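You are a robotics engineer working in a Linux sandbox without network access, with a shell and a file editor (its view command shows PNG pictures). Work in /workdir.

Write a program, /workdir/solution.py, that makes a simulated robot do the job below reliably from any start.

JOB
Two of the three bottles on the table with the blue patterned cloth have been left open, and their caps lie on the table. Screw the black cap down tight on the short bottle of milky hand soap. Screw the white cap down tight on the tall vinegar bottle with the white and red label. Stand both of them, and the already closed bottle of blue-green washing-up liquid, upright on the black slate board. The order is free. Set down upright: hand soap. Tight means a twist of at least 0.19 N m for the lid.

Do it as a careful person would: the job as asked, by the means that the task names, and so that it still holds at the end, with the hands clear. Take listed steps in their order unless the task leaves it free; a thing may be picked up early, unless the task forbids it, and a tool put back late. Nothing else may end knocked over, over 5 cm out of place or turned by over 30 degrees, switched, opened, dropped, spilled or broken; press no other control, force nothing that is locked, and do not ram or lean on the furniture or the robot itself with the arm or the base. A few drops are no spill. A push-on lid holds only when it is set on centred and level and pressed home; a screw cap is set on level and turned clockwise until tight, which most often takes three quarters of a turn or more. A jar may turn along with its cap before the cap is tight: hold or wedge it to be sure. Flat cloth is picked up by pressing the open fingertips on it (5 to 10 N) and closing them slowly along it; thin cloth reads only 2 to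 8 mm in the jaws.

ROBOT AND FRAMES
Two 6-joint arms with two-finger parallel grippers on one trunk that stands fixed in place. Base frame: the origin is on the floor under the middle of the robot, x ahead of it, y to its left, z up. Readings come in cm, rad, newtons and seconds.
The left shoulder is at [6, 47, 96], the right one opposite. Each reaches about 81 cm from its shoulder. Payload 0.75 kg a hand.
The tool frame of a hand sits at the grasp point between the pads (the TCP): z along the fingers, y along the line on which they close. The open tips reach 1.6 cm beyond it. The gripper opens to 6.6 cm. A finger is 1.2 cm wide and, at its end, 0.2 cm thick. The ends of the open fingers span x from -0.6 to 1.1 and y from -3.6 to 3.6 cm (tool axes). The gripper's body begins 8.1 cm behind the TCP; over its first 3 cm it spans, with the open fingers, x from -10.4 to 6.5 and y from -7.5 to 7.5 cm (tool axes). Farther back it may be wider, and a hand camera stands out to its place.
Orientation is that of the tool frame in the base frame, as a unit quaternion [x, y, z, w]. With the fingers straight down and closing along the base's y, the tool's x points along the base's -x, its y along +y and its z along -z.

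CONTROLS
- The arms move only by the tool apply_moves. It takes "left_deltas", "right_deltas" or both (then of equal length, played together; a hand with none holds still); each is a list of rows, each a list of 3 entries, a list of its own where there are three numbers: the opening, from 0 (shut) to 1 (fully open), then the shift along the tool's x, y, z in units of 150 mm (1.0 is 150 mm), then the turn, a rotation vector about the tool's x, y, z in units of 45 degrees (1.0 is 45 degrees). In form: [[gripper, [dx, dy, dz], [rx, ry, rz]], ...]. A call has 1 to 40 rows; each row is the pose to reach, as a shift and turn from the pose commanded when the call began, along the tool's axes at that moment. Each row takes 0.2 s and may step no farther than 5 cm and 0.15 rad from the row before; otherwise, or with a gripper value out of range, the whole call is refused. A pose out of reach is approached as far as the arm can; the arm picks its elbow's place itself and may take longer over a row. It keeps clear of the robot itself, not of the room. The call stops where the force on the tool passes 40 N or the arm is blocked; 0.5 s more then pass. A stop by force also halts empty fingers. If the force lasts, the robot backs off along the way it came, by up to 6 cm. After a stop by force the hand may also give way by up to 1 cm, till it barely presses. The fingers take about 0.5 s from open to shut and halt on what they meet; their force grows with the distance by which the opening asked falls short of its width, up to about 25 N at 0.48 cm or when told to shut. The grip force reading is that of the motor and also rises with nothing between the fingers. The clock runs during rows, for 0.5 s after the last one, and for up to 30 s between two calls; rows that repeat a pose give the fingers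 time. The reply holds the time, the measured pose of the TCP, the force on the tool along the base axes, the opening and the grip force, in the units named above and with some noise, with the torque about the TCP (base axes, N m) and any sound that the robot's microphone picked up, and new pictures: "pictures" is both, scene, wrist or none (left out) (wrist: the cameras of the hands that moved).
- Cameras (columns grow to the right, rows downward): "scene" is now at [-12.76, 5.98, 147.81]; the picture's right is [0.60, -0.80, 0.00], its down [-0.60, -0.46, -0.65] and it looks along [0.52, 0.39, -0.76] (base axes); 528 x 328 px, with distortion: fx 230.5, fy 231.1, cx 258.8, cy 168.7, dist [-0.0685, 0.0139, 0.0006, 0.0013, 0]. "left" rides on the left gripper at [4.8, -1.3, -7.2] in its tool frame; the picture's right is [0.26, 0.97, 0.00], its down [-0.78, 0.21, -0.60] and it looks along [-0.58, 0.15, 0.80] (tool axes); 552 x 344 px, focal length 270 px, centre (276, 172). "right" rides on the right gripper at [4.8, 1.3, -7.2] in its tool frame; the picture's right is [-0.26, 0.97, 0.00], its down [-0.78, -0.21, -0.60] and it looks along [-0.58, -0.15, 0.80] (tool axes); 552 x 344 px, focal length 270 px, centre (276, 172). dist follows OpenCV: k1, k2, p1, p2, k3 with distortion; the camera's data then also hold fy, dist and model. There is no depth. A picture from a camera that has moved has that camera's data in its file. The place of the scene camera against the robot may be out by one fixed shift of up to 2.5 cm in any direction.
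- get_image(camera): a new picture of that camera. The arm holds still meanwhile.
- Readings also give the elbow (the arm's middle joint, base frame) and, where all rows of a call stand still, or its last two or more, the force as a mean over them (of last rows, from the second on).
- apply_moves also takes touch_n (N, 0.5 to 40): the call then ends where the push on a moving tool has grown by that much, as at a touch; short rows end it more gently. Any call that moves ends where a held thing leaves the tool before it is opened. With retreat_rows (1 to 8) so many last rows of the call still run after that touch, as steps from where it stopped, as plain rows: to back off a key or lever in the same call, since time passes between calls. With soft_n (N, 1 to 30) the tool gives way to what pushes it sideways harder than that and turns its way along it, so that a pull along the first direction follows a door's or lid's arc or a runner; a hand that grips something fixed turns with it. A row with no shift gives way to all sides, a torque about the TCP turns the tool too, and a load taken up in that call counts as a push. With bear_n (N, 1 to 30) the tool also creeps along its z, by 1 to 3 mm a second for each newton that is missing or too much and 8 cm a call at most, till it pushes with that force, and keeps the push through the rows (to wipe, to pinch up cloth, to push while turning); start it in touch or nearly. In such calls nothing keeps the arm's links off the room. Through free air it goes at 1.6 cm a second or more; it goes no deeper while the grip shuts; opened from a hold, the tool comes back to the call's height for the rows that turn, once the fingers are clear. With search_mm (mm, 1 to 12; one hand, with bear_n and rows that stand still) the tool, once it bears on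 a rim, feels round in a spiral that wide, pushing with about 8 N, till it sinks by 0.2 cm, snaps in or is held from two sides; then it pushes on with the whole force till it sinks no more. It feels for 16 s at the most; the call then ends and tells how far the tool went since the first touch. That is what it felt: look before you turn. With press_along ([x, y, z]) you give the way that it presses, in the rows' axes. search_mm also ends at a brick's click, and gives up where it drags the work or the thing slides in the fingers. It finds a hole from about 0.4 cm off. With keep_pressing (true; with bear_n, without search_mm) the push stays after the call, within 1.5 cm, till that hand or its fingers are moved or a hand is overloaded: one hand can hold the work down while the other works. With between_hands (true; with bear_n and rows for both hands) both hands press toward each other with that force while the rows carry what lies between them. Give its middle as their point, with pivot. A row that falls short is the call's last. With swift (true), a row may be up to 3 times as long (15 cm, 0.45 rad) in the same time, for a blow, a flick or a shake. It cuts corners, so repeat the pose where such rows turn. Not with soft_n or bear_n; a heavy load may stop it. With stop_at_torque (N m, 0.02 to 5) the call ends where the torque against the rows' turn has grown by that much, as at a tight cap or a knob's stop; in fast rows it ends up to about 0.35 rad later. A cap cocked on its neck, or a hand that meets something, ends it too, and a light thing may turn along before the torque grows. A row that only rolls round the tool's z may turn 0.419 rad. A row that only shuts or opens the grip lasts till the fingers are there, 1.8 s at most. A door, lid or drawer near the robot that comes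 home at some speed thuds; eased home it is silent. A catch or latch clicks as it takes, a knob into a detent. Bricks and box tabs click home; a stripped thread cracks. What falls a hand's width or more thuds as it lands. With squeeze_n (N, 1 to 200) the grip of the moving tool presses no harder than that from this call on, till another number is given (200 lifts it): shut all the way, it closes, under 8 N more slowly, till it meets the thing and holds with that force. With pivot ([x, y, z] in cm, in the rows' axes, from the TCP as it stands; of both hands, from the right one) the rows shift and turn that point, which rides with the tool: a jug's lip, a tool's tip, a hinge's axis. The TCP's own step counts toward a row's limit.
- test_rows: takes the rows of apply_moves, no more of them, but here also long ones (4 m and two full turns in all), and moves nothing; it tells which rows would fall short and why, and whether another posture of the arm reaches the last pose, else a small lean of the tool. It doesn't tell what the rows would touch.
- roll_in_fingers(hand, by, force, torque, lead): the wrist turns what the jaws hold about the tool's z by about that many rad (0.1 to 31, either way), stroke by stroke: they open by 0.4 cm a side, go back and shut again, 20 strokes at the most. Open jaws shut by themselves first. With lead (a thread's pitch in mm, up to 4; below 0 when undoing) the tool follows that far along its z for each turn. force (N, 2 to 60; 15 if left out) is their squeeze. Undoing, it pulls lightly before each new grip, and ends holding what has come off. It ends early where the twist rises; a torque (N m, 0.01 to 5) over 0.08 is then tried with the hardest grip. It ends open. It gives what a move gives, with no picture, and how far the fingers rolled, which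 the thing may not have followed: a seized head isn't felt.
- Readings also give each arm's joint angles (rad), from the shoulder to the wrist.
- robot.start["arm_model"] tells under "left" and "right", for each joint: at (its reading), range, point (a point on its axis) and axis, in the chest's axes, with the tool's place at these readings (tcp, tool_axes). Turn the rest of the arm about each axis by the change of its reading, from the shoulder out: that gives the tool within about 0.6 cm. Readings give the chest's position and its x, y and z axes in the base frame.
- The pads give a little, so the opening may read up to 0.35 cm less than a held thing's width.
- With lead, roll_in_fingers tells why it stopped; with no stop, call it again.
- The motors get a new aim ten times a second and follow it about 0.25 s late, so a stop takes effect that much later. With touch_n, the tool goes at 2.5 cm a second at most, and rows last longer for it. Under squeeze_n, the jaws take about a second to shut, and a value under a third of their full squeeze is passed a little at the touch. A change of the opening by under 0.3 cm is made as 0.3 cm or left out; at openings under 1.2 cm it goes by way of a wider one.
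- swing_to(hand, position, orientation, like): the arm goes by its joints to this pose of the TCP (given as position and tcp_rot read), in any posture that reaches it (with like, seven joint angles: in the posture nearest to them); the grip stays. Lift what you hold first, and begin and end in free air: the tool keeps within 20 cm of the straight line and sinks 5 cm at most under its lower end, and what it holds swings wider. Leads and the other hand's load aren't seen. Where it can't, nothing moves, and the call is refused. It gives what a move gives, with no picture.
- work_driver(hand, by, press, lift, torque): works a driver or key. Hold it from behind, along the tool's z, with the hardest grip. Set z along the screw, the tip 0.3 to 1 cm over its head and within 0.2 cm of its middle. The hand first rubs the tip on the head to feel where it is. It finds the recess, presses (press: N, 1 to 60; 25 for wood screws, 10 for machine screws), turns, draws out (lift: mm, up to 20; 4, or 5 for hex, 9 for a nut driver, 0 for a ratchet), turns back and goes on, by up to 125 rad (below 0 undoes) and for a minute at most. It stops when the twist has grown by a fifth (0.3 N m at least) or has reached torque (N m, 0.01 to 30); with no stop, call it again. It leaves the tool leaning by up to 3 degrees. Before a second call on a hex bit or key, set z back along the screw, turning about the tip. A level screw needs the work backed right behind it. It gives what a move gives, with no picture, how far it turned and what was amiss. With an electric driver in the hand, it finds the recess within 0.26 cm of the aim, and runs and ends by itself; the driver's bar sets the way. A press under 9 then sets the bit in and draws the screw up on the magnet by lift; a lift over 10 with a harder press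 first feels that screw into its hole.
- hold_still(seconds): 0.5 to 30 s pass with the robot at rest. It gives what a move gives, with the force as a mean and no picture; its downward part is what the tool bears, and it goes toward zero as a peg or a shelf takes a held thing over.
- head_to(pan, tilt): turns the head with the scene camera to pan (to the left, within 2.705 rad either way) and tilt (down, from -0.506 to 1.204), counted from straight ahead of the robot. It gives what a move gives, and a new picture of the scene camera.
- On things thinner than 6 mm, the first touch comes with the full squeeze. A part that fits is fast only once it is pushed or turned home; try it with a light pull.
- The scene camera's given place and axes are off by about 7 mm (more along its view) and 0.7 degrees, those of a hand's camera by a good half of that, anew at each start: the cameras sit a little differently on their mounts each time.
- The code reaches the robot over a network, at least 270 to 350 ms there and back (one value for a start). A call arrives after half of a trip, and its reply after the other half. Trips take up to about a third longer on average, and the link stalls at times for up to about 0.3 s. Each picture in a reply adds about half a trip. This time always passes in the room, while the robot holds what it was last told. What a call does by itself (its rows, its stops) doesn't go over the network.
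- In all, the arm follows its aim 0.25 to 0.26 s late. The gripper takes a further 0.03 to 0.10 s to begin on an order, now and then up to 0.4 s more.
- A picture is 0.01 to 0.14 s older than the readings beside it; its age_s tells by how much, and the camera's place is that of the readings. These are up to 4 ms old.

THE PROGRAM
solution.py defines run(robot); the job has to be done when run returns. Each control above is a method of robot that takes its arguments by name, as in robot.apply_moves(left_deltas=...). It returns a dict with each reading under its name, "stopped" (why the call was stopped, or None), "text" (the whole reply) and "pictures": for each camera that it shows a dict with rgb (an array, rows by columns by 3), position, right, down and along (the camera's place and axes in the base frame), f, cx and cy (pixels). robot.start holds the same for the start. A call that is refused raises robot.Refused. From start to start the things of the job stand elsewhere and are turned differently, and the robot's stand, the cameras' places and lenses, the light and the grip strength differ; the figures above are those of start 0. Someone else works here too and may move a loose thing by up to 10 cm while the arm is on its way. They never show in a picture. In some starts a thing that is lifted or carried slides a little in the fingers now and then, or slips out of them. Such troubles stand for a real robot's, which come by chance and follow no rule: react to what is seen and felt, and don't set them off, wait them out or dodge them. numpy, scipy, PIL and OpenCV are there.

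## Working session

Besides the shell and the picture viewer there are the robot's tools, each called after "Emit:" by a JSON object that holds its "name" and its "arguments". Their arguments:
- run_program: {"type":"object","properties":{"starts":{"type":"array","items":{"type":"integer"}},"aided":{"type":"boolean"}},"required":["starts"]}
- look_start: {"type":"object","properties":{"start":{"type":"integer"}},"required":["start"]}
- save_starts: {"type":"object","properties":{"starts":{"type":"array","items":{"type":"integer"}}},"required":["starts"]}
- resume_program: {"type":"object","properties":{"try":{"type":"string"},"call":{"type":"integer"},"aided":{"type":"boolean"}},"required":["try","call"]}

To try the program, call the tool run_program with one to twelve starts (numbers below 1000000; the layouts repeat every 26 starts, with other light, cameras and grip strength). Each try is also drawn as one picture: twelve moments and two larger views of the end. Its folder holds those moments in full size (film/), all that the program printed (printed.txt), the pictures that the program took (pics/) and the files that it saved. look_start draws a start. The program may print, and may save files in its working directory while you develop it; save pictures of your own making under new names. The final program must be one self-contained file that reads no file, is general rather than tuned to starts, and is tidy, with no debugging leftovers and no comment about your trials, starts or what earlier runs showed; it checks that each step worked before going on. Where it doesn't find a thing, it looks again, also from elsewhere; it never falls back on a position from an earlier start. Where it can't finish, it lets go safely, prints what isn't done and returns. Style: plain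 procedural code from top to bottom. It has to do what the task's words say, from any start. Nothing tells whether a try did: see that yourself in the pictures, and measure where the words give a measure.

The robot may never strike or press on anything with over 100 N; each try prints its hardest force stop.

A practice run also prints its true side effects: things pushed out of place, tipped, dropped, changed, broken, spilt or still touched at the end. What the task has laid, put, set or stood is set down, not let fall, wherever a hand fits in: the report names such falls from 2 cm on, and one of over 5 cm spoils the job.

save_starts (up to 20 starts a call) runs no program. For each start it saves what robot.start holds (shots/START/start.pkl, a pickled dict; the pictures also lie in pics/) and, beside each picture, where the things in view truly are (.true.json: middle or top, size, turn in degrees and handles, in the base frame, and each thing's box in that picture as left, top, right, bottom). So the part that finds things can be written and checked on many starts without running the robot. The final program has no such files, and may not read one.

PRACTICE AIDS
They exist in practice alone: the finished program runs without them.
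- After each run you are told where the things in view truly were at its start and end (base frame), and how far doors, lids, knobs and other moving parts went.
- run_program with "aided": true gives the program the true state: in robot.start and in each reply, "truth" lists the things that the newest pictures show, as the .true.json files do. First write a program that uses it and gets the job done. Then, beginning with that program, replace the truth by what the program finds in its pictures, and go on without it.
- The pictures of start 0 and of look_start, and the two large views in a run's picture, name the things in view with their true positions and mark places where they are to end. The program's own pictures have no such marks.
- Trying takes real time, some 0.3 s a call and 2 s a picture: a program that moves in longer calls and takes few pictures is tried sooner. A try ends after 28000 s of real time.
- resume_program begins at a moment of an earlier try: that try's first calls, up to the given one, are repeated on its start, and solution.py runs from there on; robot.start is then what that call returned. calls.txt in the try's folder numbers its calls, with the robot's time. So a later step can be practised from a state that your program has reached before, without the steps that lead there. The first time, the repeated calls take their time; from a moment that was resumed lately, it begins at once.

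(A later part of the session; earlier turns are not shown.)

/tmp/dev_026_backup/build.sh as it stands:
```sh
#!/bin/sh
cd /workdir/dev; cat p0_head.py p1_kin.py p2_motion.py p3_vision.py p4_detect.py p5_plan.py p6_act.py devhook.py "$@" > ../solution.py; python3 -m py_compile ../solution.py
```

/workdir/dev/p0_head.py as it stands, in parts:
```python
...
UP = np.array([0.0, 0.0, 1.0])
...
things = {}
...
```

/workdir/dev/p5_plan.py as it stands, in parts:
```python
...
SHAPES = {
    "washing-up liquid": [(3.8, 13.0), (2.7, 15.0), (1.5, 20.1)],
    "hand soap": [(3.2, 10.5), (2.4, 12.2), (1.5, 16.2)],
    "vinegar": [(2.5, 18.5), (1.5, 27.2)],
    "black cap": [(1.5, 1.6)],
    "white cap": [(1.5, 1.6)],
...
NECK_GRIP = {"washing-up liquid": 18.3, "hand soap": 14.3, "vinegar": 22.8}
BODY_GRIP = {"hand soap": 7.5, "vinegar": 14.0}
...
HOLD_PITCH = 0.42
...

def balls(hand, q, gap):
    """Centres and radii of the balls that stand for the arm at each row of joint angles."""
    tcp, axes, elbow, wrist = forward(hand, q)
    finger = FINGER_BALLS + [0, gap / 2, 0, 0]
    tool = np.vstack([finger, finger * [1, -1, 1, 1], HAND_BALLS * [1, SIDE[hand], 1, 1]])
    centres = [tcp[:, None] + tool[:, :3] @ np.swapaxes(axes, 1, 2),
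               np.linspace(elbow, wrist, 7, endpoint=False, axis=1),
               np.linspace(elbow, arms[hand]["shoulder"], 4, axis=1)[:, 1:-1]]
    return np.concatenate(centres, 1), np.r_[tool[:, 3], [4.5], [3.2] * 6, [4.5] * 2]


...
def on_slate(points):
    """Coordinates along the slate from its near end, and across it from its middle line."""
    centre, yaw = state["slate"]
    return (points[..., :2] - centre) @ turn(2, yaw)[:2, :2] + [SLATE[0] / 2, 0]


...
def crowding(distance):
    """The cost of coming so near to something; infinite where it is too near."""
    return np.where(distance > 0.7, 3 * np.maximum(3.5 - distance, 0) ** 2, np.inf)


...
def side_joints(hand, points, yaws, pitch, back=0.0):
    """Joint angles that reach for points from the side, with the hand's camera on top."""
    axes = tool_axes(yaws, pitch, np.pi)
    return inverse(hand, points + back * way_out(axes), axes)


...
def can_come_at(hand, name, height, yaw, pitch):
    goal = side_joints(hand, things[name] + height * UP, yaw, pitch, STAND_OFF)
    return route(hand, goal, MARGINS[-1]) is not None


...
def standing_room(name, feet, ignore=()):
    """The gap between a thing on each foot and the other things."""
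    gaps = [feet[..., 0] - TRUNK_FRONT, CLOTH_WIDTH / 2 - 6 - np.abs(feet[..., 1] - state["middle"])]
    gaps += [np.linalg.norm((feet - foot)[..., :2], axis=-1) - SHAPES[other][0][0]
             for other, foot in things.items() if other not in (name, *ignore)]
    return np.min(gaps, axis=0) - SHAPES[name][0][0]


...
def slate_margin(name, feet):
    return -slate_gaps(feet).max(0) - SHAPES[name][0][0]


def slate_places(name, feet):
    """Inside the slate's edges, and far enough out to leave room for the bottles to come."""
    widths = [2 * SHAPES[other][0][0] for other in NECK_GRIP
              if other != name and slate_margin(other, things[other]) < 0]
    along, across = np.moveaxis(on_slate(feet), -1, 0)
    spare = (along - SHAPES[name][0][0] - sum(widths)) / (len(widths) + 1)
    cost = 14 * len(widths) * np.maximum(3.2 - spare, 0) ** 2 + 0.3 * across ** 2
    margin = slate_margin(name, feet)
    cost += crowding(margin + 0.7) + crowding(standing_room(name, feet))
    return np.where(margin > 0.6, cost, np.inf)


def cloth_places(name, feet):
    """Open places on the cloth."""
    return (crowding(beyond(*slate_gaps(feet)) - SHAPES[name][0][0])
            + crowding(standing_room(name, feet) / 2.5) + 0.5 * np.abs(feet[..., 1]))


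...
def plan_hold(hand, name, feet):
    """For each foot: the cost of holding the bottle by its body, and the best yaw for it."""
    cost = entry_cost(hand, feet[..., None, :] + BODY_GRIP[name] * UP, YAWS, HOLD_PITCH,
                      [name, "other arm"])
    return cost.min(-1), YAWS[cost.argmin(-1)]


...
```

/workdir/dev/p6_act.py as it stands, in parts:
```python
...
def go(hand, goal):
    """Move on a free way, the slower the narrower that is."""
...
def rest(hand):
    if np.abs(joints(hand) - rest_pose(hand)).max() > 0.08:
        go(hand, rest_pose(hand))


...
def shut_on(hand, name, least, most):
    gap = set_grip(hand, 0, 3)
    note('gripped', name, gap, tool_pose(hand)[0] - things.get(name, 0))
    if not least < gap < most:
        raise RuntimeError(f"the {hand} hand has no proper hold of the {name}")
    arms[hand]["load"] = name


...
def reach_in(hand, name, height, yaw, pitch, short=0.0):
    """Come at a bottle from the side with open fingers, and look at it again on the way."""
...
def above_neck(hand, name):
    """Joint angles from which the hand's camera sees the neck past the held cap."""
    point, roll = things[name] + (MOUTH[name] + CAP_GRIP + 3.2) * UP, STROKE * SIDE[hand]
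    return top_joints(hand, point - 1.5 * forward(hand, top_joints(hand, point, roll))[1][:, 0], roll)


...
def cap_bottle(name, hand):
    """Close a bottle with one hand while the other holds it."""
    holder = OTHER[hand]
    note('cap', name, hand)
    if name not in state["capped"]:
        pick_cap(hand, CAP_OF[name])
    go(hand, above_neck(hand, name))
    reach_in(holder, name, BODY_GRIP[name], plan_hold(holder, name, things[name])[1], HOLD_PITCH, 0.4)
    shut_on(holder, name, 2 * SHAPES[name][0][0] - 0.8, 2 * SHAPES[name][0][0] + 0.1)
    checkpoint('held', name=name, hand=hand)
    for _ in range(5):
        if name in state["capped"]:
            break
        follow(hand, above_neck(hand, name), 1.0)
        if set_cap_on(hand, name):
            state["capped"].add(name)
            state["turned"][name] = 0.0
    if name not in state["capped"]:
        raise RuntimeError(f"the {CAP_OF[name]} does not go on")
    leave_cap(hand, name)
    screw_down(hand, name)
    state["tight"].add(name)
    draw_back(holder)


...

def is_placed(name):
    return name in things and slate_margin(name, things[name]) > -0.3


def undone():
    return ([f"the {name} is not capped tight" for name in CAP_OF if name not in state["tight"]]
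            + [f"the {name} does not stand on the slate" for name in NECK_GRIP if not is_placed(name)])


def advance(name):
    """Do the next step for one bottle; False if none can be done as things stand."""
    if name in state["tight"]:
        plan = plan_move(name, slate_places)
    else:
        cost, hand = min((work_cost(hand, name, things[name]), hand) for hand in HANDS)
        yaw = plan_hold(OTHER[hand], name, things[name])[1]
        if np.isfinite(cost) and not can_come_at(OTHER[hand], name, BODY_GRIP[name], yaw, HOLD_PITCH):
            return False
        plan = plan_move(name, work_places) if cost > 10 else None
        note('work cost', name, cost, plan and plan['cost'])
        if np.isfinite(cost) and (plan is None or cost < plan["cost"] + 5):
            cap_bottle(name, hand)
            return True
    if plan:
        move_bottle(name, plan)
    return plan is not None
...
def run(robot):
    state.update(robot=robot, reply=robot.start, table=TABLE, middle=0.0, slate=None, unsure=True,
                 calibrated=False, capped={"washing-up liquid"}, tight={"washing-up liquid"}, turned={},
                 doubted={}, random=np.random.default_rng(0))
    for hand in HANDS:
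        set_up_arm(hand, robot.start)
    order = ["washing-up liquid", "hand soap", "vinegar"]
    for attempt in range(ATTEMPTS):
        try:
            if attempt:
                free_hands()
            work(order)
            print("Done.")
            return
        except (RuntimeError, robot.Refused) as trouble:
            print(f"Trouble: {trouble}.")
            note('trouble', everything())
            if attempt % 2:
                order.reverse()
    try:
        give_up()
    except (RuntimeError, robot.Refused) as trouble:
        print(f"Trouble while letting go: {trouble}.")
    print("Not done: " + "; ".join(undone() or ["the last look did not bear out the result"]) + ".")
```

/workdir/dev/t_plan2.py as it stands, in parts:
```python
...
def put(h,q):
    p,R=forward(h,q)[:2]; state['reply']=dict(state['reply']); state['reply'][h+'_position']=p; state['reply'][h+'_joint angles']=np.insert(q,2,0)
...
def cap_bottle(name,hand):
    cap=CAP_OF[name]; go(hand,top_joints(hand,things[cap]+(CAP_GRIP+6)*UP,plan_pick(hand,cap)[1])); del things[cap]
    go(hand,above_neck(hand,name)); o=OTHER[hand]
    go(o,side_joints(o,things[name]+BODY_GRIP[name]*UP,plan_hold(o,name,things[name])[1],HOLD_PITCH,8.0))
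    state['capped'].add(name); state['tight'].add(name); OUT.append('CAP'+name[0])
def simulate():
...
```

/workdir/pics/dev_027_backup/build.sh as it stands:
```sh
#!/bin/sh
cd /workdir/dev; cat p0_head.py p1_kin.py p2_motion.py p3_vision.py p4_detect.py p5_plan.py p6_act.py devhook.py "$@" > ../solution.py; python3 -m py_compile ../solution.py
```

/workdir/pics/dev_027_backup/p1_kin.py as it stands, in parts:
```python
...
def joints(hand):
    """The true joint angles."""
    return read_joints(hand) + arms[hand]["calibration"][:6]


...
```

```bash
cd /workdir/dev; python3 - <<'EOF'
def sub(path,old,new):
    s=open(path).read(); assert s.count(old)==1,(path,old,s.count(old)); open(path,'w').write(s.replace(old,new))
s=open('p5_plan.py').read()
a=s.index('def slate_places('); b=s.index('def cloth_places(')
s=s[:a]+'''def is_placed(name):
    return name in things and slate_margin(name, things[name]) > -0.3


def slate_cost(name, feet, ignore=()):
    """The cost of standing so near to the slate's edges and to the other things."""
    margin = slate_margin(name, feet)
    return crowding(margin + 0.7) + 150 * (margin < 0.6) + crowding(standing_room(name, feet, ignore))


def slate_places(name, feet):
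    """Inside the slate's edges, and far enough out to leave room for the bottles to come."""
    later = [other for other in NECK_GRIP if other != name and not is_placed(other)]
    along, across = np.moveaxis(on_slate(feet), -1, 0)
    spare = (along - radius_of(name) - 2 * sum(map(radius_of, later))) / (len(later) + 1)
    cost = slate_cost(name, feet) + 14 * len(later) * np.maximum(3.2 - spare, 0) ** 2 + 0.3 * across ** 2
    for other in later:
        own = slate_cost(other, feet, [name])
        free = np.isfinite(own)
        gaps = np.linalg.norm(feet[:, :, None] - feet[free], axis=-1) - radius_of(name) - radius_of(other)
        cost += np.where(along[free] < along[..., None], own[free] + crowding(gaps), np.inf).min(-1, initial=250)
    return cost


'''+s[b:]
s=s.replace('''def balls(hand, q, gap):''','''def radius_of(name):
    return SHAPES[name][0][0]


def balls(hand, q, gap):''')
a=s.index('def balls(')
s=s[:a]+s[a:].replace('SHAPES[name][0][0]','radius_of(name)').replace('SHAPES[other][0][0]','radius_of(other)')
open('p5_plan.py','w').write(s)
s=open('p6_act.py').read().replace('SHAPES[name][0][0]','radius_of(name)'); open('p6_act.py','w').write(s)
sub('p6_act.py','''def is_placed(name):
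    return name in things and slate_margin(name, things[name]) > -0.3


''','')
sub('p6_act.py','''    reach_in(holder, name, BODY_GRIP[name], plan_hold(holder, name, things[name])[1], HOLD_PITCH, 0.4)
    shut_on(holder, name, 2 * radius_of(name) - 0.8, 2 * radius_of(name) + 0.1)
''','''    hold = BODY_GRIP[name], plan_hold(holder, name, things[name])[1], HOLD_PITCH
    in_the_way = not can_come_at(holder, name, *hold)
    if in_the_way:
        rest(hand)
    reach_in(holder, name, *hold, short=0.4)
    shut_on(holder, name, 2 * radius_of(name) - 0.8, 2 * radius_of(name) + 0.1)
    if in_the_way:
        go(hand, above_neck(hand, name))
''')
sub('t_plan2.py','''    go(o,side_joints(o,things[name]+BODY_GRIP[name]*UP,plan_hold(o,name,things[name])[1],HOLD_PITCH,8.0))
''','''    hold=BODY_GRIP[name],plan_hold(o,name,things[name])[1],HOLD_PITCH; w=not can_come_at(o,name,*hold)
    if w: rest(hand); OUT.append('WAY')
    go(o,side_joints(o,things[name]+BODY_GRIP[name]*UP,*hold[1:],8.0))
    if w:
        q=joints(o); put(o,side_joints(o,things[name]+BODY_GRIP[name]*UP,*hold[1:],0.4)); go(hand,above_neck(hand,name)); put(o,q)
''')
EOF
(OMP_NUM_THREADS=1 timeout 570 python3 t_plan2.py '[7,18,20]' 7 > /tmp/c0.txt 2>&1 & OMP_NUM_THREADS=1 timeout 570 python3 t_plan2.py '[3,7,16,14,17,2,5,10,11,20]' 2 moved > /tmp/c1.txt 2>&1; wait); cat /tmp/c0.txt /tmp/c1.txt
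```

```text
7 0 22s ok wr c110>(21,-2 m1.2) WAY CAPh hl c41>(14,2 m1.7) vl c4>23,-7 CAPv vr c10>(5,-1 m2.6)
7 1 21s ok wr c108>(21,-1 m1.9) CAPh hl c48>(12,2 m1.2) vl c4>24,-7 CAPv vr c14>(4,-2 m1.9)
7 2 21s ok wr c105>(22,-1 m1.5) CAPh hl c36>(12,1 m2.3) vl c3>24,-8 CAPv vr c13>(4,-2 m1.5)
7 3 22s ok wr c96>(22,-0 m2.5) WAY CAPh hl c33>(12,0 m2.8) vl c4>23,-7 CAPv vr c15>(4,1 m1.8)
7 4 22s ok wr c102>(22,-1 m2.0) CAPh hl c36>(13,1 m2.6) vl c4>25,-7 CAPv vr c11>(4,-2 m1.8)
7 5 21s ok wr c102>(21,-1 m2.1) CAPh hl c39>(13,1 m2.5) vl c4>24,-7 CAPv vr c15>(4,-1 m1.2)
7 6 22s ok wr c107>(21,-2 m1.2) CAPh hl c40>(14,1 m1.8) vl c4>23,-7 CAPv vr c12>(4,-1 m1.7)
18 0 20s ok wl c165>(18,2 m0.5) hl c7>40,12 CAPh hl c94>(11,-2 m1.5) vl c7>23,-7 CAPv vr c19>(4,3 m1.4)
18 1 18s ok wl c181>(18,1 m1.2) hl c7>40,12 CAPh hl c118>(10,-2 m1.3) vl c8>23,-6 CAPv vl c24>(4,2 m1.0)
18 2 19s ok wl c152>(19,2 m0.7) hl c6>40,12 CAPh hl c97>(11,-2 m0.9) vl c7>24,-7 CAPv vl c19>(4,2 m1.5)
18 3 21s ok wl c239>(17,0 m2.4) hl c6>40,12 CAPh hl c330>(9,-3 m0.5) vl c9>24,-6 CAPv vl c33>(4,2 m1.2)
18 4 22s ok wl c183>(18,1 m2.1) hl c5>41,12 CAPh hl c129>(10,-1 m2.4) vl c8>24,-6 CAPv vl c34>(3,2 m0.9)
18 5 21s ok wl c168>(18,1 m2.0) hl c7>41,12 CAPh hl c119>(10,-2 m1.4) vl c9>23,-6 CAPv vr c22>(4,2 m1.2)
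18 6 20s ok wl c164>(18,2 m0.9) hl c6>40,12 CAPh hl c106>(11,-2 m1.4) vl c8>24,-6 CAPv vr c22>(4,2 m1.2)
20 0 21s ok wr c240>(17,-0 m2.3) hl c10>41,13 CAPh hr c142>(10,3 m0.6) vr c5>34,-13 CAPv vr c20>(5,-2 m2.1)
20 1 21s ok wr c197>(18,-0 m2.4) hl c7>41,12 CAPh hr c123>(10,2 m1.4) vr c5>32,-14 CAPv vr c29>(4,-2 m1.4)
20 2 22s ok wr c159>(19,-1 m1.3) hl c7>41,12 CAPh hr c71>(12,1 m1.9) vr c5>32,-14 CAPv vr c13>(5,-1 m2.4)
20 3 22s ok wr c170>(19,-2 m1.0) hl c8>40,13 CAPh hr c73>(12,2 m1.1) vr c5>33,-14 CAPv vr c11>(5,-2 m2.3)
20 4 22s ok wr c207>(18,-2 m0.7) hl c9>41,13 CAPh hr c108>(10,2 m1.1) vr c5>33,-13 CAPv vr c23>(4,-2 m1.4)
20 5 22s ok wr c256>(17,-1 m1.6) hl c10>41,13 CAPh hr c298>(10,3 m0.7) vr c5>33,-13 CAPv vr c20>(4,-2 m1.4)
20 6 22s ok wr c183>(18,-2 m1.2) hl c7>41,13 CAPh hr c117>(10,2 m1.7) vr c5>33,-14 CAPv vr c27>(4,-2 m1.4)
3 0 24s ok [slate [ 5.51 -2.74]] wl c282>(16,1 m1.3) hl c23>43,12 CAPh hl c192>(9,-2 m1.2) vr c11>36,-15 CAPv vl c41>(4,3 m1.3)
3 1 26s ok [slate [4.16 8.8 ]] wl c45>(23,1 m1.6) hl c25>43,11 CAPh hl c16>(15,-1 m2.1) vr c11>36,-14 CAPv vl c12>(5,-0 m2.0)
7 0 22s ok [washing-up liquid [7.2  4.14]] wr c105>(20,-1 m2.0) WAY CAPh hl c55>(12,1 m2.2) vl c4>23,-7 CAPv vr c15>(4,-2 m1.7)
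7 1 21s ok [slate [-5.81 -0.94]] wr c48>(24,-1 m1.9) CAPh hl c11>(14,0 m2.9) vl c4>24,-7 CAPv vl c9>(5,1 m2.6)
16 0 31s ok [slate [ 7.86 -1.73]] wl c341>(15,0 m2.3) hl c42>42,10 CAPh hl c415>(7,2 m0.8) vr c15>35,-15 CAPv vr c195>(3,-4 m0.1)
16 1 28s ok [black cap [4.19 4.61]] wl c39>(23,0 m2.2) vr c14>37,-15 hl c5>30,11 CAPh hl c22>(14,1 m2.8) CAPv vr c8>(5,-1 m2.5)
14 0 22s ok [slate [ 6.91 -6.86]] wr c150>(19,-2 m0.6) hl c5>38,12 CAPh hr c84>(11,2 m1.6) vr c7>26,-17 CAPv vr c20>(4,-2 m1.5)
14 1 21s ok [white cap [ 7.76 -4.37]] wr c72>(21,-1 m1.8) hl c6>38,11 CAPh hr c39>(14,1 m2.7) vr c5>28,-17 CAPv vr c9>(5,0 m2.1)
17 0 18s ok [white cap [-1.87 -5.49]] wl c104>(20,1 m1.7) hl c16>42,13 CAPh hl c59>(12,2 m1.7) CAPv vl c14>(5,-1 m2.2)
17 1 26s ok [slate [0.42 4.97]] wl c44>(24,1 m1.8) hl c14>37,8 CAPh hl c14>(15,-0 m3.1) vl c6>23,-6 CAPv vl c10>(6,1 m3.3)
2 0 23s ok [hand soap [3.66 3.17]] wl c89>(20,1 m2.0) hl c8>28,17 CAPh hl c65>(13,2 m1.1) vr c11>35,-16 CAPv vl c15>(4,-1 m1.9)
2 1 45s FAIL no bottle can be reached [slate [8.7  0.14]] wl c454>(13,2 m1.1) hl c7>28,16 CAPh hl c505>(6,-2 m1.4) vr c11>35,-16 CAPv ROOM vr c5>35,0 ROOM
5 0 22s ok [washing-up liquid [4.78 4.54]] wr c155>(19,-0 m2.5) CAPh hl c104>(10,2 m0.9) vl c6>24,-7 CAPv vr c22>(4,-2 m1.0)
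5 1 16s ok [black cap [-3.98  3.38]] wr c105>(20,0 m2.4) CAPh hl c75>(12,2 m1.7) vl c6>25,-8 CAPv vr c14>(4,-1 m1.7)
10 0 25s ok [white cap [ 7.98 -0.81]] wl c93>(21,2 m0.8) vl c5>26,-8 hl c8>38,14 CAPh hl c44>(13,-1 m2.2) CAPv vl c15>(4,1 m1.2)
10 1 24s ok [washing-up liquid [-0.15  6.94]] wl c78>(21,1 m2.0) hl c61>23,0 CAPh hl c49>(13,0 m2.9) vl c10>23,-8 CAPv vl c17>(4,-2 m1.7)
11 0 19s ok [white cap [5.75 0.3 ]] wl c84>(21,1 m2.0) hl c22>38,14 CAPh hl c48>(12,1 m1.9) CAPv vl c12>(4,-1 m2.0)
11 1 21s ok [slate [4.36 1.17]] wl c258>(16,-0 m2.5) hl c10>37,9 CAPh hl c390>(8,3 m0.5) vl c6>24,-7 CAPv vr c187>(3,-4 m0.3)
20 0 23s ok [slate [-0.19 -4.01]] wr c162>(19,-0 m2.2) hl c10>41,13 CAPh hr c105>(10,2 m1.0) vr c5>34,-13 CAPv vr c21>(4,-3 m1.4)
20 1 20s ok [black cap [-4.96 -0.44]] wr c197>(18,-0 m2.2) hl c4>39,11 CAPh hr c132>(9,2 m1.2) vr c5>32,-14 CAPv vr c26>(3,-3 m0.7)
```

```bash
cd /workdir/runs; python3 - <<'EOF'
import glob,re
for p in sorted(glob.glob('02[78]_*/printed.txt'),key=lambda p:int(p.split('start')[1].split('/')[0])):
    s=p.split('/')[0][4:]; out=[]; g=None
    for l in open(p):
        m=re.search(r'\] (gripped|down|held cap|confirm) ?([a-z -]*?) ?([\d.]+ )?\[(.*?)\]',l)
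        if not m: continue
        v=[float(x) for x in m.group(4).split()]; k=m.group(1); n=m.group(2)
        if k=='gripped': g=v[2]; last=n
        if k=='held cap' and g is not None: out.append('%s(%+.1f,%+.1f,%+.2f)'%(last[0].upper(),v[0],v[2]+(g-1.85),v[3])); g=None
        if k=='down':
            nom={'w':17.1,'v':22.8,'h':15.4 if g>15 else 14.3}[n[0]]
            out.append('%s%+.1f'%(n[0],v[2]-(g-nom)))
    print(s,' '.join(out))
EOF
```

```text
start12 w-0.0 h-0.0 H(+0.1,+6.0,-0.01) h-0.0 v+0.0 V(-0.1,+12.5,-0.00) v-0.0
start13 w+0.0 h-0.0 H(-0.0,+5.9,-0.03) h-0.0 v-0.0 V(-0.2,+12.4,+0.02) v+0.1
start14 w-0.1 h-0.0 H(-0.1,+5.8,-0.02) h+0.0 v-0.0 V(+0.1,+12.3,+0.03) v-0.0
start15 w-0.0 h+0.0 H(+0.1,+5.8,-0.03) h-0.0 v+0.0 v+0.1 V(-0.1,+12.5,+0.01) v+0.1
start16 w+0.0 v+0.0 h+0.1 H(+0.0,+5.6,-0.02) h+0.0
start17 w-0.0 h+0.0 H(-0.2,+5.8,-0.02) h+0.0 v-0.0 V(+0.1,+12.5,+0.03) v+0.1
start18 w+0.0 h-0.0 H(+0.1,+5.6,-0.02) h-0.0 v+0.0 V(+0.1,+12.4,+0.01) v+0.2
start19 w+0.0 h+0.0 H(-0.0,+5.7,-0.00) h-0.0 V(-0.1,+12.6,-0.01) v+0.0
start20 w+0.1 h+0.0 H(-0.0,+5.9,-0.00) h+0.1 v-0.1 V(+0.2,+12.2,-0.03) v+0.4
start21 w+0.0 v+0.0 h+0.2 H(+0.0,+5.8,-0.01) h-0.1 V(+0.1,+11.9,+0.01) v+0.7
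start22 w-0.1 v+0.0 h+0.0 H(+0.1,+5.9,-0.01) h-0.0 V(+0.1,+12.6,+0.04) v-0.0
start23 w+0.0 h+0.0 H(+0.2,+5.4,-0.05) h+0.0 v+0.0 V(+0.1,+12.4,-0.02) v-0.0
start26 w+0.0 h+0.0 H(+0.1,+5.8,-0.02) h+0.0 v+0.0 V(-0.2,+12.4,-0.03) v-0.0
start27 w+0.1 h+0.0 H(-0.1,+5.8,+0.00) h+0.1 V(-0.1,+12.3,-0.02) v+0.0
start28 w+0.0 h+0.0 H(-0.1,+5.9,-0.01) h+0.0 v-0.0 V(+0.2,+12.3,-0.02) v+0.1
start29 w-0.0 h+0.0 H(-0.0,+5.8,-0.01) h-0.0 v-0.0 V(+0.0,+12.5,-0.01) v+0.0
start30 w-0.1 h+0.0 H(-0.1,+5.9,-0.00) h+0.0 v-0.0 V(-0.1,+12.4,+0.02) v+0.0
start31 w+0.1 H(-0.1,+5.8,-0.02) h+0.0 v-0.0 V(-0.0,+12.3,-0.00) v+0.8
start32 w+0.1 h+0.0 H(-0.1,+5.9,-0.01) h-0.0 v+0.0 V(-0.1,+12.5,+0.00) v+0.9
start33 w+0.0 H(-0.0,+5.8,-0.00) h-0.0 v+0.0 V(+0.1,+12.4,+0.02) v+0.0
start34 w+0.1 h-0.0 H(+0.1,+5.9,-0.01) h-0.0 v+0.0 V(-0.0,+12.4,-0.03) v+0.0
start35 w-0.2 v-0.0 h+0.0 H(+0.1,+5.7,-0.01) h+0.0 V(-0.0,+12.5,-0.00) v-0.0
start36 w+0.0 v+0.2 h+0.0 H(-0.3,+6.2,-0.01) h-0.0 V(+0.1,+12.0,+0.02) v+0.1
start37 w+0.1 h+0.0 H(-0.1,+5.9,-0.00) h+0.0 v-0.0 V(-0.0,+12.5,+0.02) v+0.0
```

```bash
cd /workdir/dev; python3 - <<'EOF'
def sub(path,old,new):
    s=open(path).read(); assert s.count(old)==1,(path,old,s.count(old)); open(path,'w').write(s.replace(old,new))
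s=open('p6_act.py').read()
s=s.replace('except (RuntimeError, robot.Refused) as trouble:','except (RuntimeError, ValueError, robot.Refused) as trouble:')
open('p6_act.py','w').write(s)
EOF
./build.sh
```

```text
(no output)
```

Emit:
{"name": "run_program", "arguments": {"starts": [38,39,40,41,42,43,44,45,46,47,50,51]}}

```text
start 38: the program ran to its end; ended at 647 s after 235 calls; force stops 0; side effects: none; picture: runs/032_start38/film.png
truly, at the start (base frame, cm): washing-up liquid bottle middle [42.0, -7.9, 84.8], turned -129.0 degrees; slate board middle [64.0, -10.0, 75.8], turned 0.0 degrees; hand soap bottle middle [42.0, 4.0, 82.8], turned 0.0 degrees; vinegar cleaner bottle middle [31.6, -18.1, 88.3], turned 143.0 degrees; lid middle [42.0, -7.9, 94.2], turned -129.0 degrees; lid middle [32.0, 7.0, 75.7], turned 0.0 degrees; lid middle [32.0, -27.0, 75.7], turned 0.0 degrees
truly, at the end (base frame, cm): washing-up liquid bottle middle [69.2, -11.2, 86.6], turned 171.0 degrees; slate board middle [64.0, -10.0, 75.8], turned 0.0 degrees; hand soap bottle middle [60.5, -9.7, 84.6], turned -27.0 degrees; vinegar cleaner bottle middle [51.5, -9.1, 90.1], turned 144.0 degrees
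.30 [ 31.7  -18.01  -0.35] [ 31.7  -13.51  -0.35] 2.20 
[133 391s] confirm vinegar [-0.3  -0.07  0.  ] 0.83 2 [-0.29 -0.05  0.  ] 0.82 
[135 394s] confirm vinegar [-0.34 -0.04  0.  ] 0.72 2 [-0.32 -0.06  0.  ] 0.72 
[137 399s] gripped vinegar 2.13 [ 0.04  0.18 22.78] 
[139 403s] carry vinegar 2.13 [-0.01 -0.06  0.02] 
[141 405s]   descended [-0.02  0.1   0.08] 
[142 408s] down vinegar [ 0.03  0.13 -0.  ] 2.13 
[145 413s] confirm vinegar [-0.49 -0.23  0.  ] 0.68 2 [-0.49 -0.23  0.  ] 0.68 
== checkpoint 145 step
[146 420s] work cost vinegar 0.00 None 
[146 420s] cap vinegar right 
[148 424s] confirm white cap [-0.09 -0.05  0.  ] 1.00 1 [-0.08 -0.05  0.  ] 1.00 
[153 432s]   descended [0.13 0.01 0.09] 
[154 434s] gripped white cap 2.85 [0.18 0.01 1.91] 
[158 450s] confirm vinegar [-0.17 -0.46  0.  ] 0.56 1 [-0.15 -0.47  0.  ] 0.57 
[160 453s] confirm vinegar [-0.14 -0.69 -0.  ] 0.57 1 [-0.1  -0.72  0.  ] 0.56 
[162 457s] gripped vinegar 4.90 [ 0.11  0.19 14.08] 
== checkpoint 162 held
[164 459s] held cap [ 0.15 -0.04  0.04  0.01] 0.61 
[164 459s] top vinegar [ 0.2  -0.54  0.08  0.  ] 0.49 
[168 465s]   descended [0.08 0.04 0.05] 
[169 469s] set vinegar [0.48 0.11 0.73]  
[172 474s] top vinegar [ 0.23 -0.06  0.34  0.  ] 0.51 
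[172 474s] cap on neck vinegar  
[176 479s]   descended [-0.01 -0.03  0.07] 
[177 481s] regripped vinegar 2.81 
   [178] stopped: stopped in row 34 (right hand): the torque grew by the amount asked; the commanded pose is now the measured one
[182 496s] tighten [0.22 0.36 0.38 0.56] 2.81 
[182 496s] turned vinegar 4.85 True [-0.46  0.05 27.27]  
== checkpoint 186 step
[188 511s] move vinegar right 0.30 [ 32.16 -13.98  -0.17] [51.66 -9.48 -0.17] 11.70 
[190 522s] confirm vinegar [-0.4   0.47 -0.  ] 0.58 2 [-0.42  0.47 -0.  ] 0.57 
[192 526s] confirm vinegar [-0.23  0.49  0.  ] 0.57 2 [-0.77  0.38 -0.  ] 0.61 
[194 530s] gripped vinegar 2.01 [ 0.07  0.02 22.75] 
[197 536s] carry vinegar 2.01 [0.04 0.08 0.1 ] 
[198 538s] carry vinegar 2.01 [-0.15  0.14 -0.16] 
[200 541s]   descended [ 0.04 -0.12 -0.18] 
[201 543s] down vinegar [ 0.15 -0.06 -0.01] 2.01 
[204 549s] confirm vinegar [-0.35  0.57  0.  ] 0.57 2 [-0.34  0.58  0.  ] 0.56 
== checkpoint 204 step
[235 646s] slate [64.  -9.5] 0.00 0.55 
[235 646s]    before [0.55] 
[235 646s] found hand soap [60.26 -9.44 76.92] 0.44 3.24 
[235 646s] found vinegar [51.41 -8.93 76.92] 0.58 1.41 
[235 646s] found washing-up liquid [ 69.13 -11.    76.92] 0.27 1.20 
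Done.
real 1466 [(181, 1218), (54, 127)]

start 39: the program ran to its end; ended at 827 s after 288 calls; force stops 0; side effects: none; picture: runs/032_start39/film.png
truly, at the start (base frame, cm): washing-up liquid bottle middle [33.1, 1.3, 84.8], turned -49.0 degrees; slate board middle [59.0, 5.0, 75.8], turned 0.0 degrees; hand soap bottle middle [37.0, 19.0, 82.8], turned 0.0 degrees; vinegar cleaner bottle middle [37.0, -9.0, 88.3], turned 0.0 degrees; lid middle [33.1, 1.3, 94.2], turned -49.0 degrees; lid middle [27.0, -12.0, 75.7], turned 0.0 degrees; lid middle [27.0, 22.0, 75.7], turned 0.0 degrees
truly, at the end (base frame, cm): washing-up liquid bottle middle [66.6, 5.4, 86.6], turned 32.0 degrees; slate board middle [59.0, 5.0, 75.8], turned 0.0 degrees; hand soap bottle middle [56.7, 4.9, 84.6], turned 29.0 degrees; vinegar cleaner bottle middle [47.6, 2.3, 90.1], turned -2.0 degrees
vinegar [-0.28  0.18 -0.  ] 0.71 2 [-0.27  0.18 -0.  ] 0.72 
[181 545s] gripped vinegar 2.09 [ 0.04 -0.14 22.59] 
[184 550s] carry vinegar 1.98 [-0.11  0.19  0.44] 
[186 553s]   descended [ 0.05 -0.    0.05] 
[187 556s] down vinegar [ 0.08  0.03 -0.05] 1.98 
[190 561s] confirm vinegar [-0.34  0.29  0.  ] 0.70 2 [-0.34  0.31  0.  ] 0.71 
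== checkpoint 190 step
[191 568s] work cost vinegar 8.58 None 
[191 568s] cap vinegar right 
[193 576s] confirm white cap [ 0.08 -0.02 -0.  ] 1.00 1 [ 0.08 -0.02 -0.  ] 1.00 
[198 584s]   descended [-0.13  0.03 -0.09] 
[199 585s] gripped white cap 2.77 [-0.04 -0.07  1.71] 
[203 601s] confirm vinegar [ 0.86 -1.03  0.  ] 0.77 1 [ 0.24 -0.31  0.  ] 0.78 
[205 604s] confirm vinegar [ 1.14 -1.29  0.  ] 0.71 1 [ 0.68 -0.85  0.  ] 0.76 
[207 608s] gripped vinegar 4.79 [-0.17  0.19 14.02] 
== checkpoint 207 held
[209 610s] held cap [ 0.08 -0.02  0.16 -0.02] 0.62 
[209 610s] top vinegar [ 0.22  0.3   0.   -0.  ] 0.51 
[213 617s]   descended [ 0.01  0.   -0.17] 
[214 620s] set vinegar [0.14 0.04 0.59]  
[215 623s] set vinegar [0.57 0.02 0.77]  
[218 628s] top vinegar [ 0.01 -0.13  0.19  0.  ] 0.50 
[218 628s] cap on neck vinegar  
[222 634s]   descended [-0.02  0.02  0.22] 
[223 635s] regripped vinegar 2.81 
   [224] stopped: stopped in row 34 (right hand): the torque grew by the amount asked; the commanded pose is now the measured one
[226 646s] tighten [0.3  0.76] 2.81 
[226 646s] turned vinegar 4.73 True [-0.21  0.01 27.37]  
== checkpoint 230 step
[232 665s] move vinegar right 0.30 [ 37.95 -14.62   1.4 ] [48.45  4.88  1.4 ] 9.69 
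[234 674s] confirm vinegar [-0.12  0.03  0.  ] 0.63 2 [-0.12  0.04  0.  ] 0.63 
[236 678s] confirm vinegar [-0.12 -0.04  0.  ] 0.96 2 [-0.12 -0.04  0.  ] 0.96 
[238 682s] gripped vinegar 2.13 [ 0.09  0.08 22.8 ] 
[241 688s] carry vinegar 2.05 [-0.13 -0.02  0.33] 
[242 690s] carry vinegar 2.05 [ 0.05  0.08 -0.17] 
[244 693s]   descended [0.04 0.1  0.28] 
[245 696s] down vinegar [0.07 0.09 1.08] 2.05 
[248 701s] confirm vinegar [ 0.14 -1.09  0.  ] 0.56 2 [-0.38 -2.15  0.  ] 0.85 
Trouble: the vinegar is not where it was.
[248 701s] trouble  
[288 827s] slate [59.5  7.5] -6.00 0.45 
[288 827s]    before [0.44] 
[288 827s] found hand soap [57.01  5.31 76.87] 0.59 2.61 
[288 827s] elsewhere vinegar [48.14  2.63 76.87] 0.53 [48.28  3.22 76.87] 0.28 
[288 827s] found vinegar [48.14  2.63 76.87] 0.53 0.63 
[288 827s] found washing-up liquid [67.21  5.9  76.87] 0.29 2.60 
Done.
real 1688 [(218, 1399), (70, 150)]

start 40: the program ran to its end; ended at 749 s after 281 calls; force stops 0; side effects: none; picture: runs/032_start40/film.png
truly, at the start (base frame, cm): washing-up liquid bottle middle [36.8, -16.8, 84.8], turned 103.0 degrees; slate board middle [66.0, -17.2, 75.8], turned 4.0 degrees; hand soap bottle middle [37.0, -1.0, 82.8], turned 0.0 degrees; vinegar cleaner bottle middle [37.0, -29.0, 88.3], turned 0.0 degrees; lid middle [36.8, -16.8, 94.2], turned 103.0 degrees; lid middle [27.0, -32.0, 75.7], turned 0.0 degrees
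truly, at the end (base frame, cm): washing-up liquid bottle middle [73.1, -17.3, 86.6], turned 112.0 degrees; slate board middle [66.0, -17.2, 75.8], turned 4.0 degrees; hand soap bottle middle [63.1, -17.1, 84.6], turned -51.0 degrees; vinegar cleaner bottle middle [55.0, -19.6, 90.1], turned 0.0 degrees; lid middle [55.0, -19.6, 103.0], turned -77.0 degrees
-0.47  0.  ] 0.68 
[159 423s] confirm vinegar [ 0.24 -1.25  0.  ] 0.53 1 [-0.9  -2.32  0.  ] 0.53 
[161 427s] gripped vinegar 4.80 [ 0.01  0.36 13.96] 
== checkpoint 161 held
[163 429s] held cap [ 0.1  -0.05  0.17  0.03] 0.69 
[163 429s] top vinegar [ 0.08  0.11  0.02 -0.  ] 0.58 
[167 435s]   descended [ 0.01 -0.01  0.01] 
[168 439s] set vinegar [ 0.31 -0.08 -0.43]  
[169 441s] set vinegar [ 0.52  0.   -0.46]  
[170 444s] set vinegar [ 0.75  0.1  -0.47]  
[171 447s] set vinegar [ 0.8   0.1  -0.47]  
[174 452s] held cap [ 0.1  -0.03  0.16 -0.01] 0.62 
[174 452s] top vinegar [ 0.17 -0.09  0.11 -0.  ] 0.55 
[178 458s]   descended [ 0.01 -0.07  0.11] 
[179 461s] set vinegar [ 0.21  0.02 -0.38]  
[180 464s] set vinegar [ 0.48  0.05 -0.41]  
[181 467s] set vinegar [ 0.79  0.04 -0.41]  
[182 469s] set vinegar [ 0.73 -0.01 -0.38]  
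[185 474s] held cap [ 0.1  -0.05  0.17  0.03] 0.62 
[185 474s] top vinegar [-0.04 -0.04  0.08 -0.  ] 0.52 
[189 480s]   descended [-0.1   0.01 -0.05] 
[190 484s] set vinegar [ 0.23 -0.05  0.52]  
[191 486s] set vinegar [0.54 0.03 0.62]  
[194 491s] top vinegar [ 0.12  0.11  0.33 -0.  ] 0.49 
[194 491s] cap on neck vinegar  
[198 497s]   descended [ 0.01 -0.18 -0.16] 
[199 499s] regripped vinegar 2.82 
   [200] stopped: stopped in row 34 (right hand): the torque grew by the amount asked; the commanded pose is now the measured one
[202 509s] tighten [0.37 0.51] 2.82 
[202 509s] turned vinegar 4.71 True [-0.17  0.03 26.96]  
== checkpoint 206 step
[208 524s] move vinegar right 0.30 [ 27.02 -17.05  -0.17] [ 55.52 -20.05  -0.17] 12.88 
[210 536s] confirm vinegar [ 0.19 -0.34 -0.  ] 0.61 2 [ 0.19 -0.33 -0.  ] 0.62 
[212 539s] confirm vinegar [ 0.43 -0.52  0.  ] 0.64 2 [ 0.29 -0.41  0.  ] 0.64 
[214 543s] gripped vinegar 2.08 [ 0.08 -0.12 22.78] 
[216 548s] carry vinegar 2.08 [-0.24 -0.09 -0.27] 
[217 550s] carry vinegar 2.08 [ 0.09 -0.01 -0.24] 
[218 552s] carry vinegar 2.08 [-0.11  0.22 -0.31] 
[220 555s]   descended [ 0.05 -0.1   0.19] 
[221 558s] down vinegar [ 0.1 -0.  -0. ] 2.08 
[224 564s] confirm vinegar [-0.17 -0.2   0.  ] 0.53 2 [-0.19 -0.2  -0.  ] 0.54 
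== checkpoint 224 step
Trouble: the right arm has no free way.
[246 634s] trouble  
[281 749s] slate [ 66.5 -17. ] 4.50 0.56 
[281 749s]    before [0.54] 
[281 749s] found hand soap [ 63.37 -17.62  76.88] 0.50 3.17 
[281 749s] found vinegar [ 55.49 -20.3   76.88] 0.52 2.07 
[281 749s] found washing-up liquid [ 73.68 -18.15  76.88] 0.32 1.49 
Done.
real 1587 [(216, 1352), (65, 150)]

start 41: the program ran to its end; ended at 633 s after 233 calls; force stops 0; side effects: none; picture: runs/032_start41/film.png
truly, at the start (base frame, cm): washing-up liquid bottle middle [29.2, 10.3, 84.8], turned -163.0 degrees; slate board middle [62.8, 6.6, 75.8], turned 1.0 degrees; hand soap bottle middle [37.0, 24.0, 82.8], turned 0.0 degrees; vinegar cleaner bottle middle [30.0, -13.1, 88.3], turned 72.0 degrees; lid middle [29.2, 10.3, 94.2], turned -163.0 degrees; lid middle [27.0, -7.0, 75.7], turned 0.0 degrees; lid middle [27.0, 27.0, 75.7], turned 0.0 degrees
truly, at the end (base frame, cm): washing-up liquid bottle middle [68.6, 7.0, 86.6], turned -144.0 degrees; slate board middle [62.8, 6.6, 75.8], turned 1.0 degrees; hand soap bottle middle [60.0, 7.5, 84.6], turned 4.0 degrees; vinegar cleaner bottle middle [50.6, 6.4, 90.1], turned 100.0 degrees
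vinegar [0.01 0.03 0.  ] 0.85 2 [0.01 0.03 0.  ] 0.85 
[130 359s] confirm vinegar [-0.04  0.04  0.  ] 0.73 2 [-0.04  0.04  0.  ] 0.73 
[132 364s] gripped vinegar 2.11 [ 0.08  0.02 22.72] 
[134 367s] carry vinegar 2.06 [-0.04  0.16 -0.02] 
[136 370s]   descended [ 0.09 -0.04 -0.06] 
[137 373s] down vinegar [0.18 0.14 0.03] 2.06 
[140 378s] confirm vinegar [-0.03  0.04  0.  ] 0.58 2 [-0.03  0.04  0.  ] 0.58 
== checkpoint 140 step
[141 385s] work cost vinegar 4.93 None 
[141 385s] cap vinegar right 
[143 391s] confirm white cap [-0.17 -0.03  0.  ] 1.00 1 [-0.17 -0.03  0.  ] 1.00 
[148 399s]   descended [0.04 0.22 0.11] 
[149 400s] gripped white cap 2.84 [0.08 0.26 1.96] 
[153 417s] confirm vinegar [ 0.21 -0.53  0.  ] 0.70 1 [ 0.22 -0.54  0.  ] 0.71 
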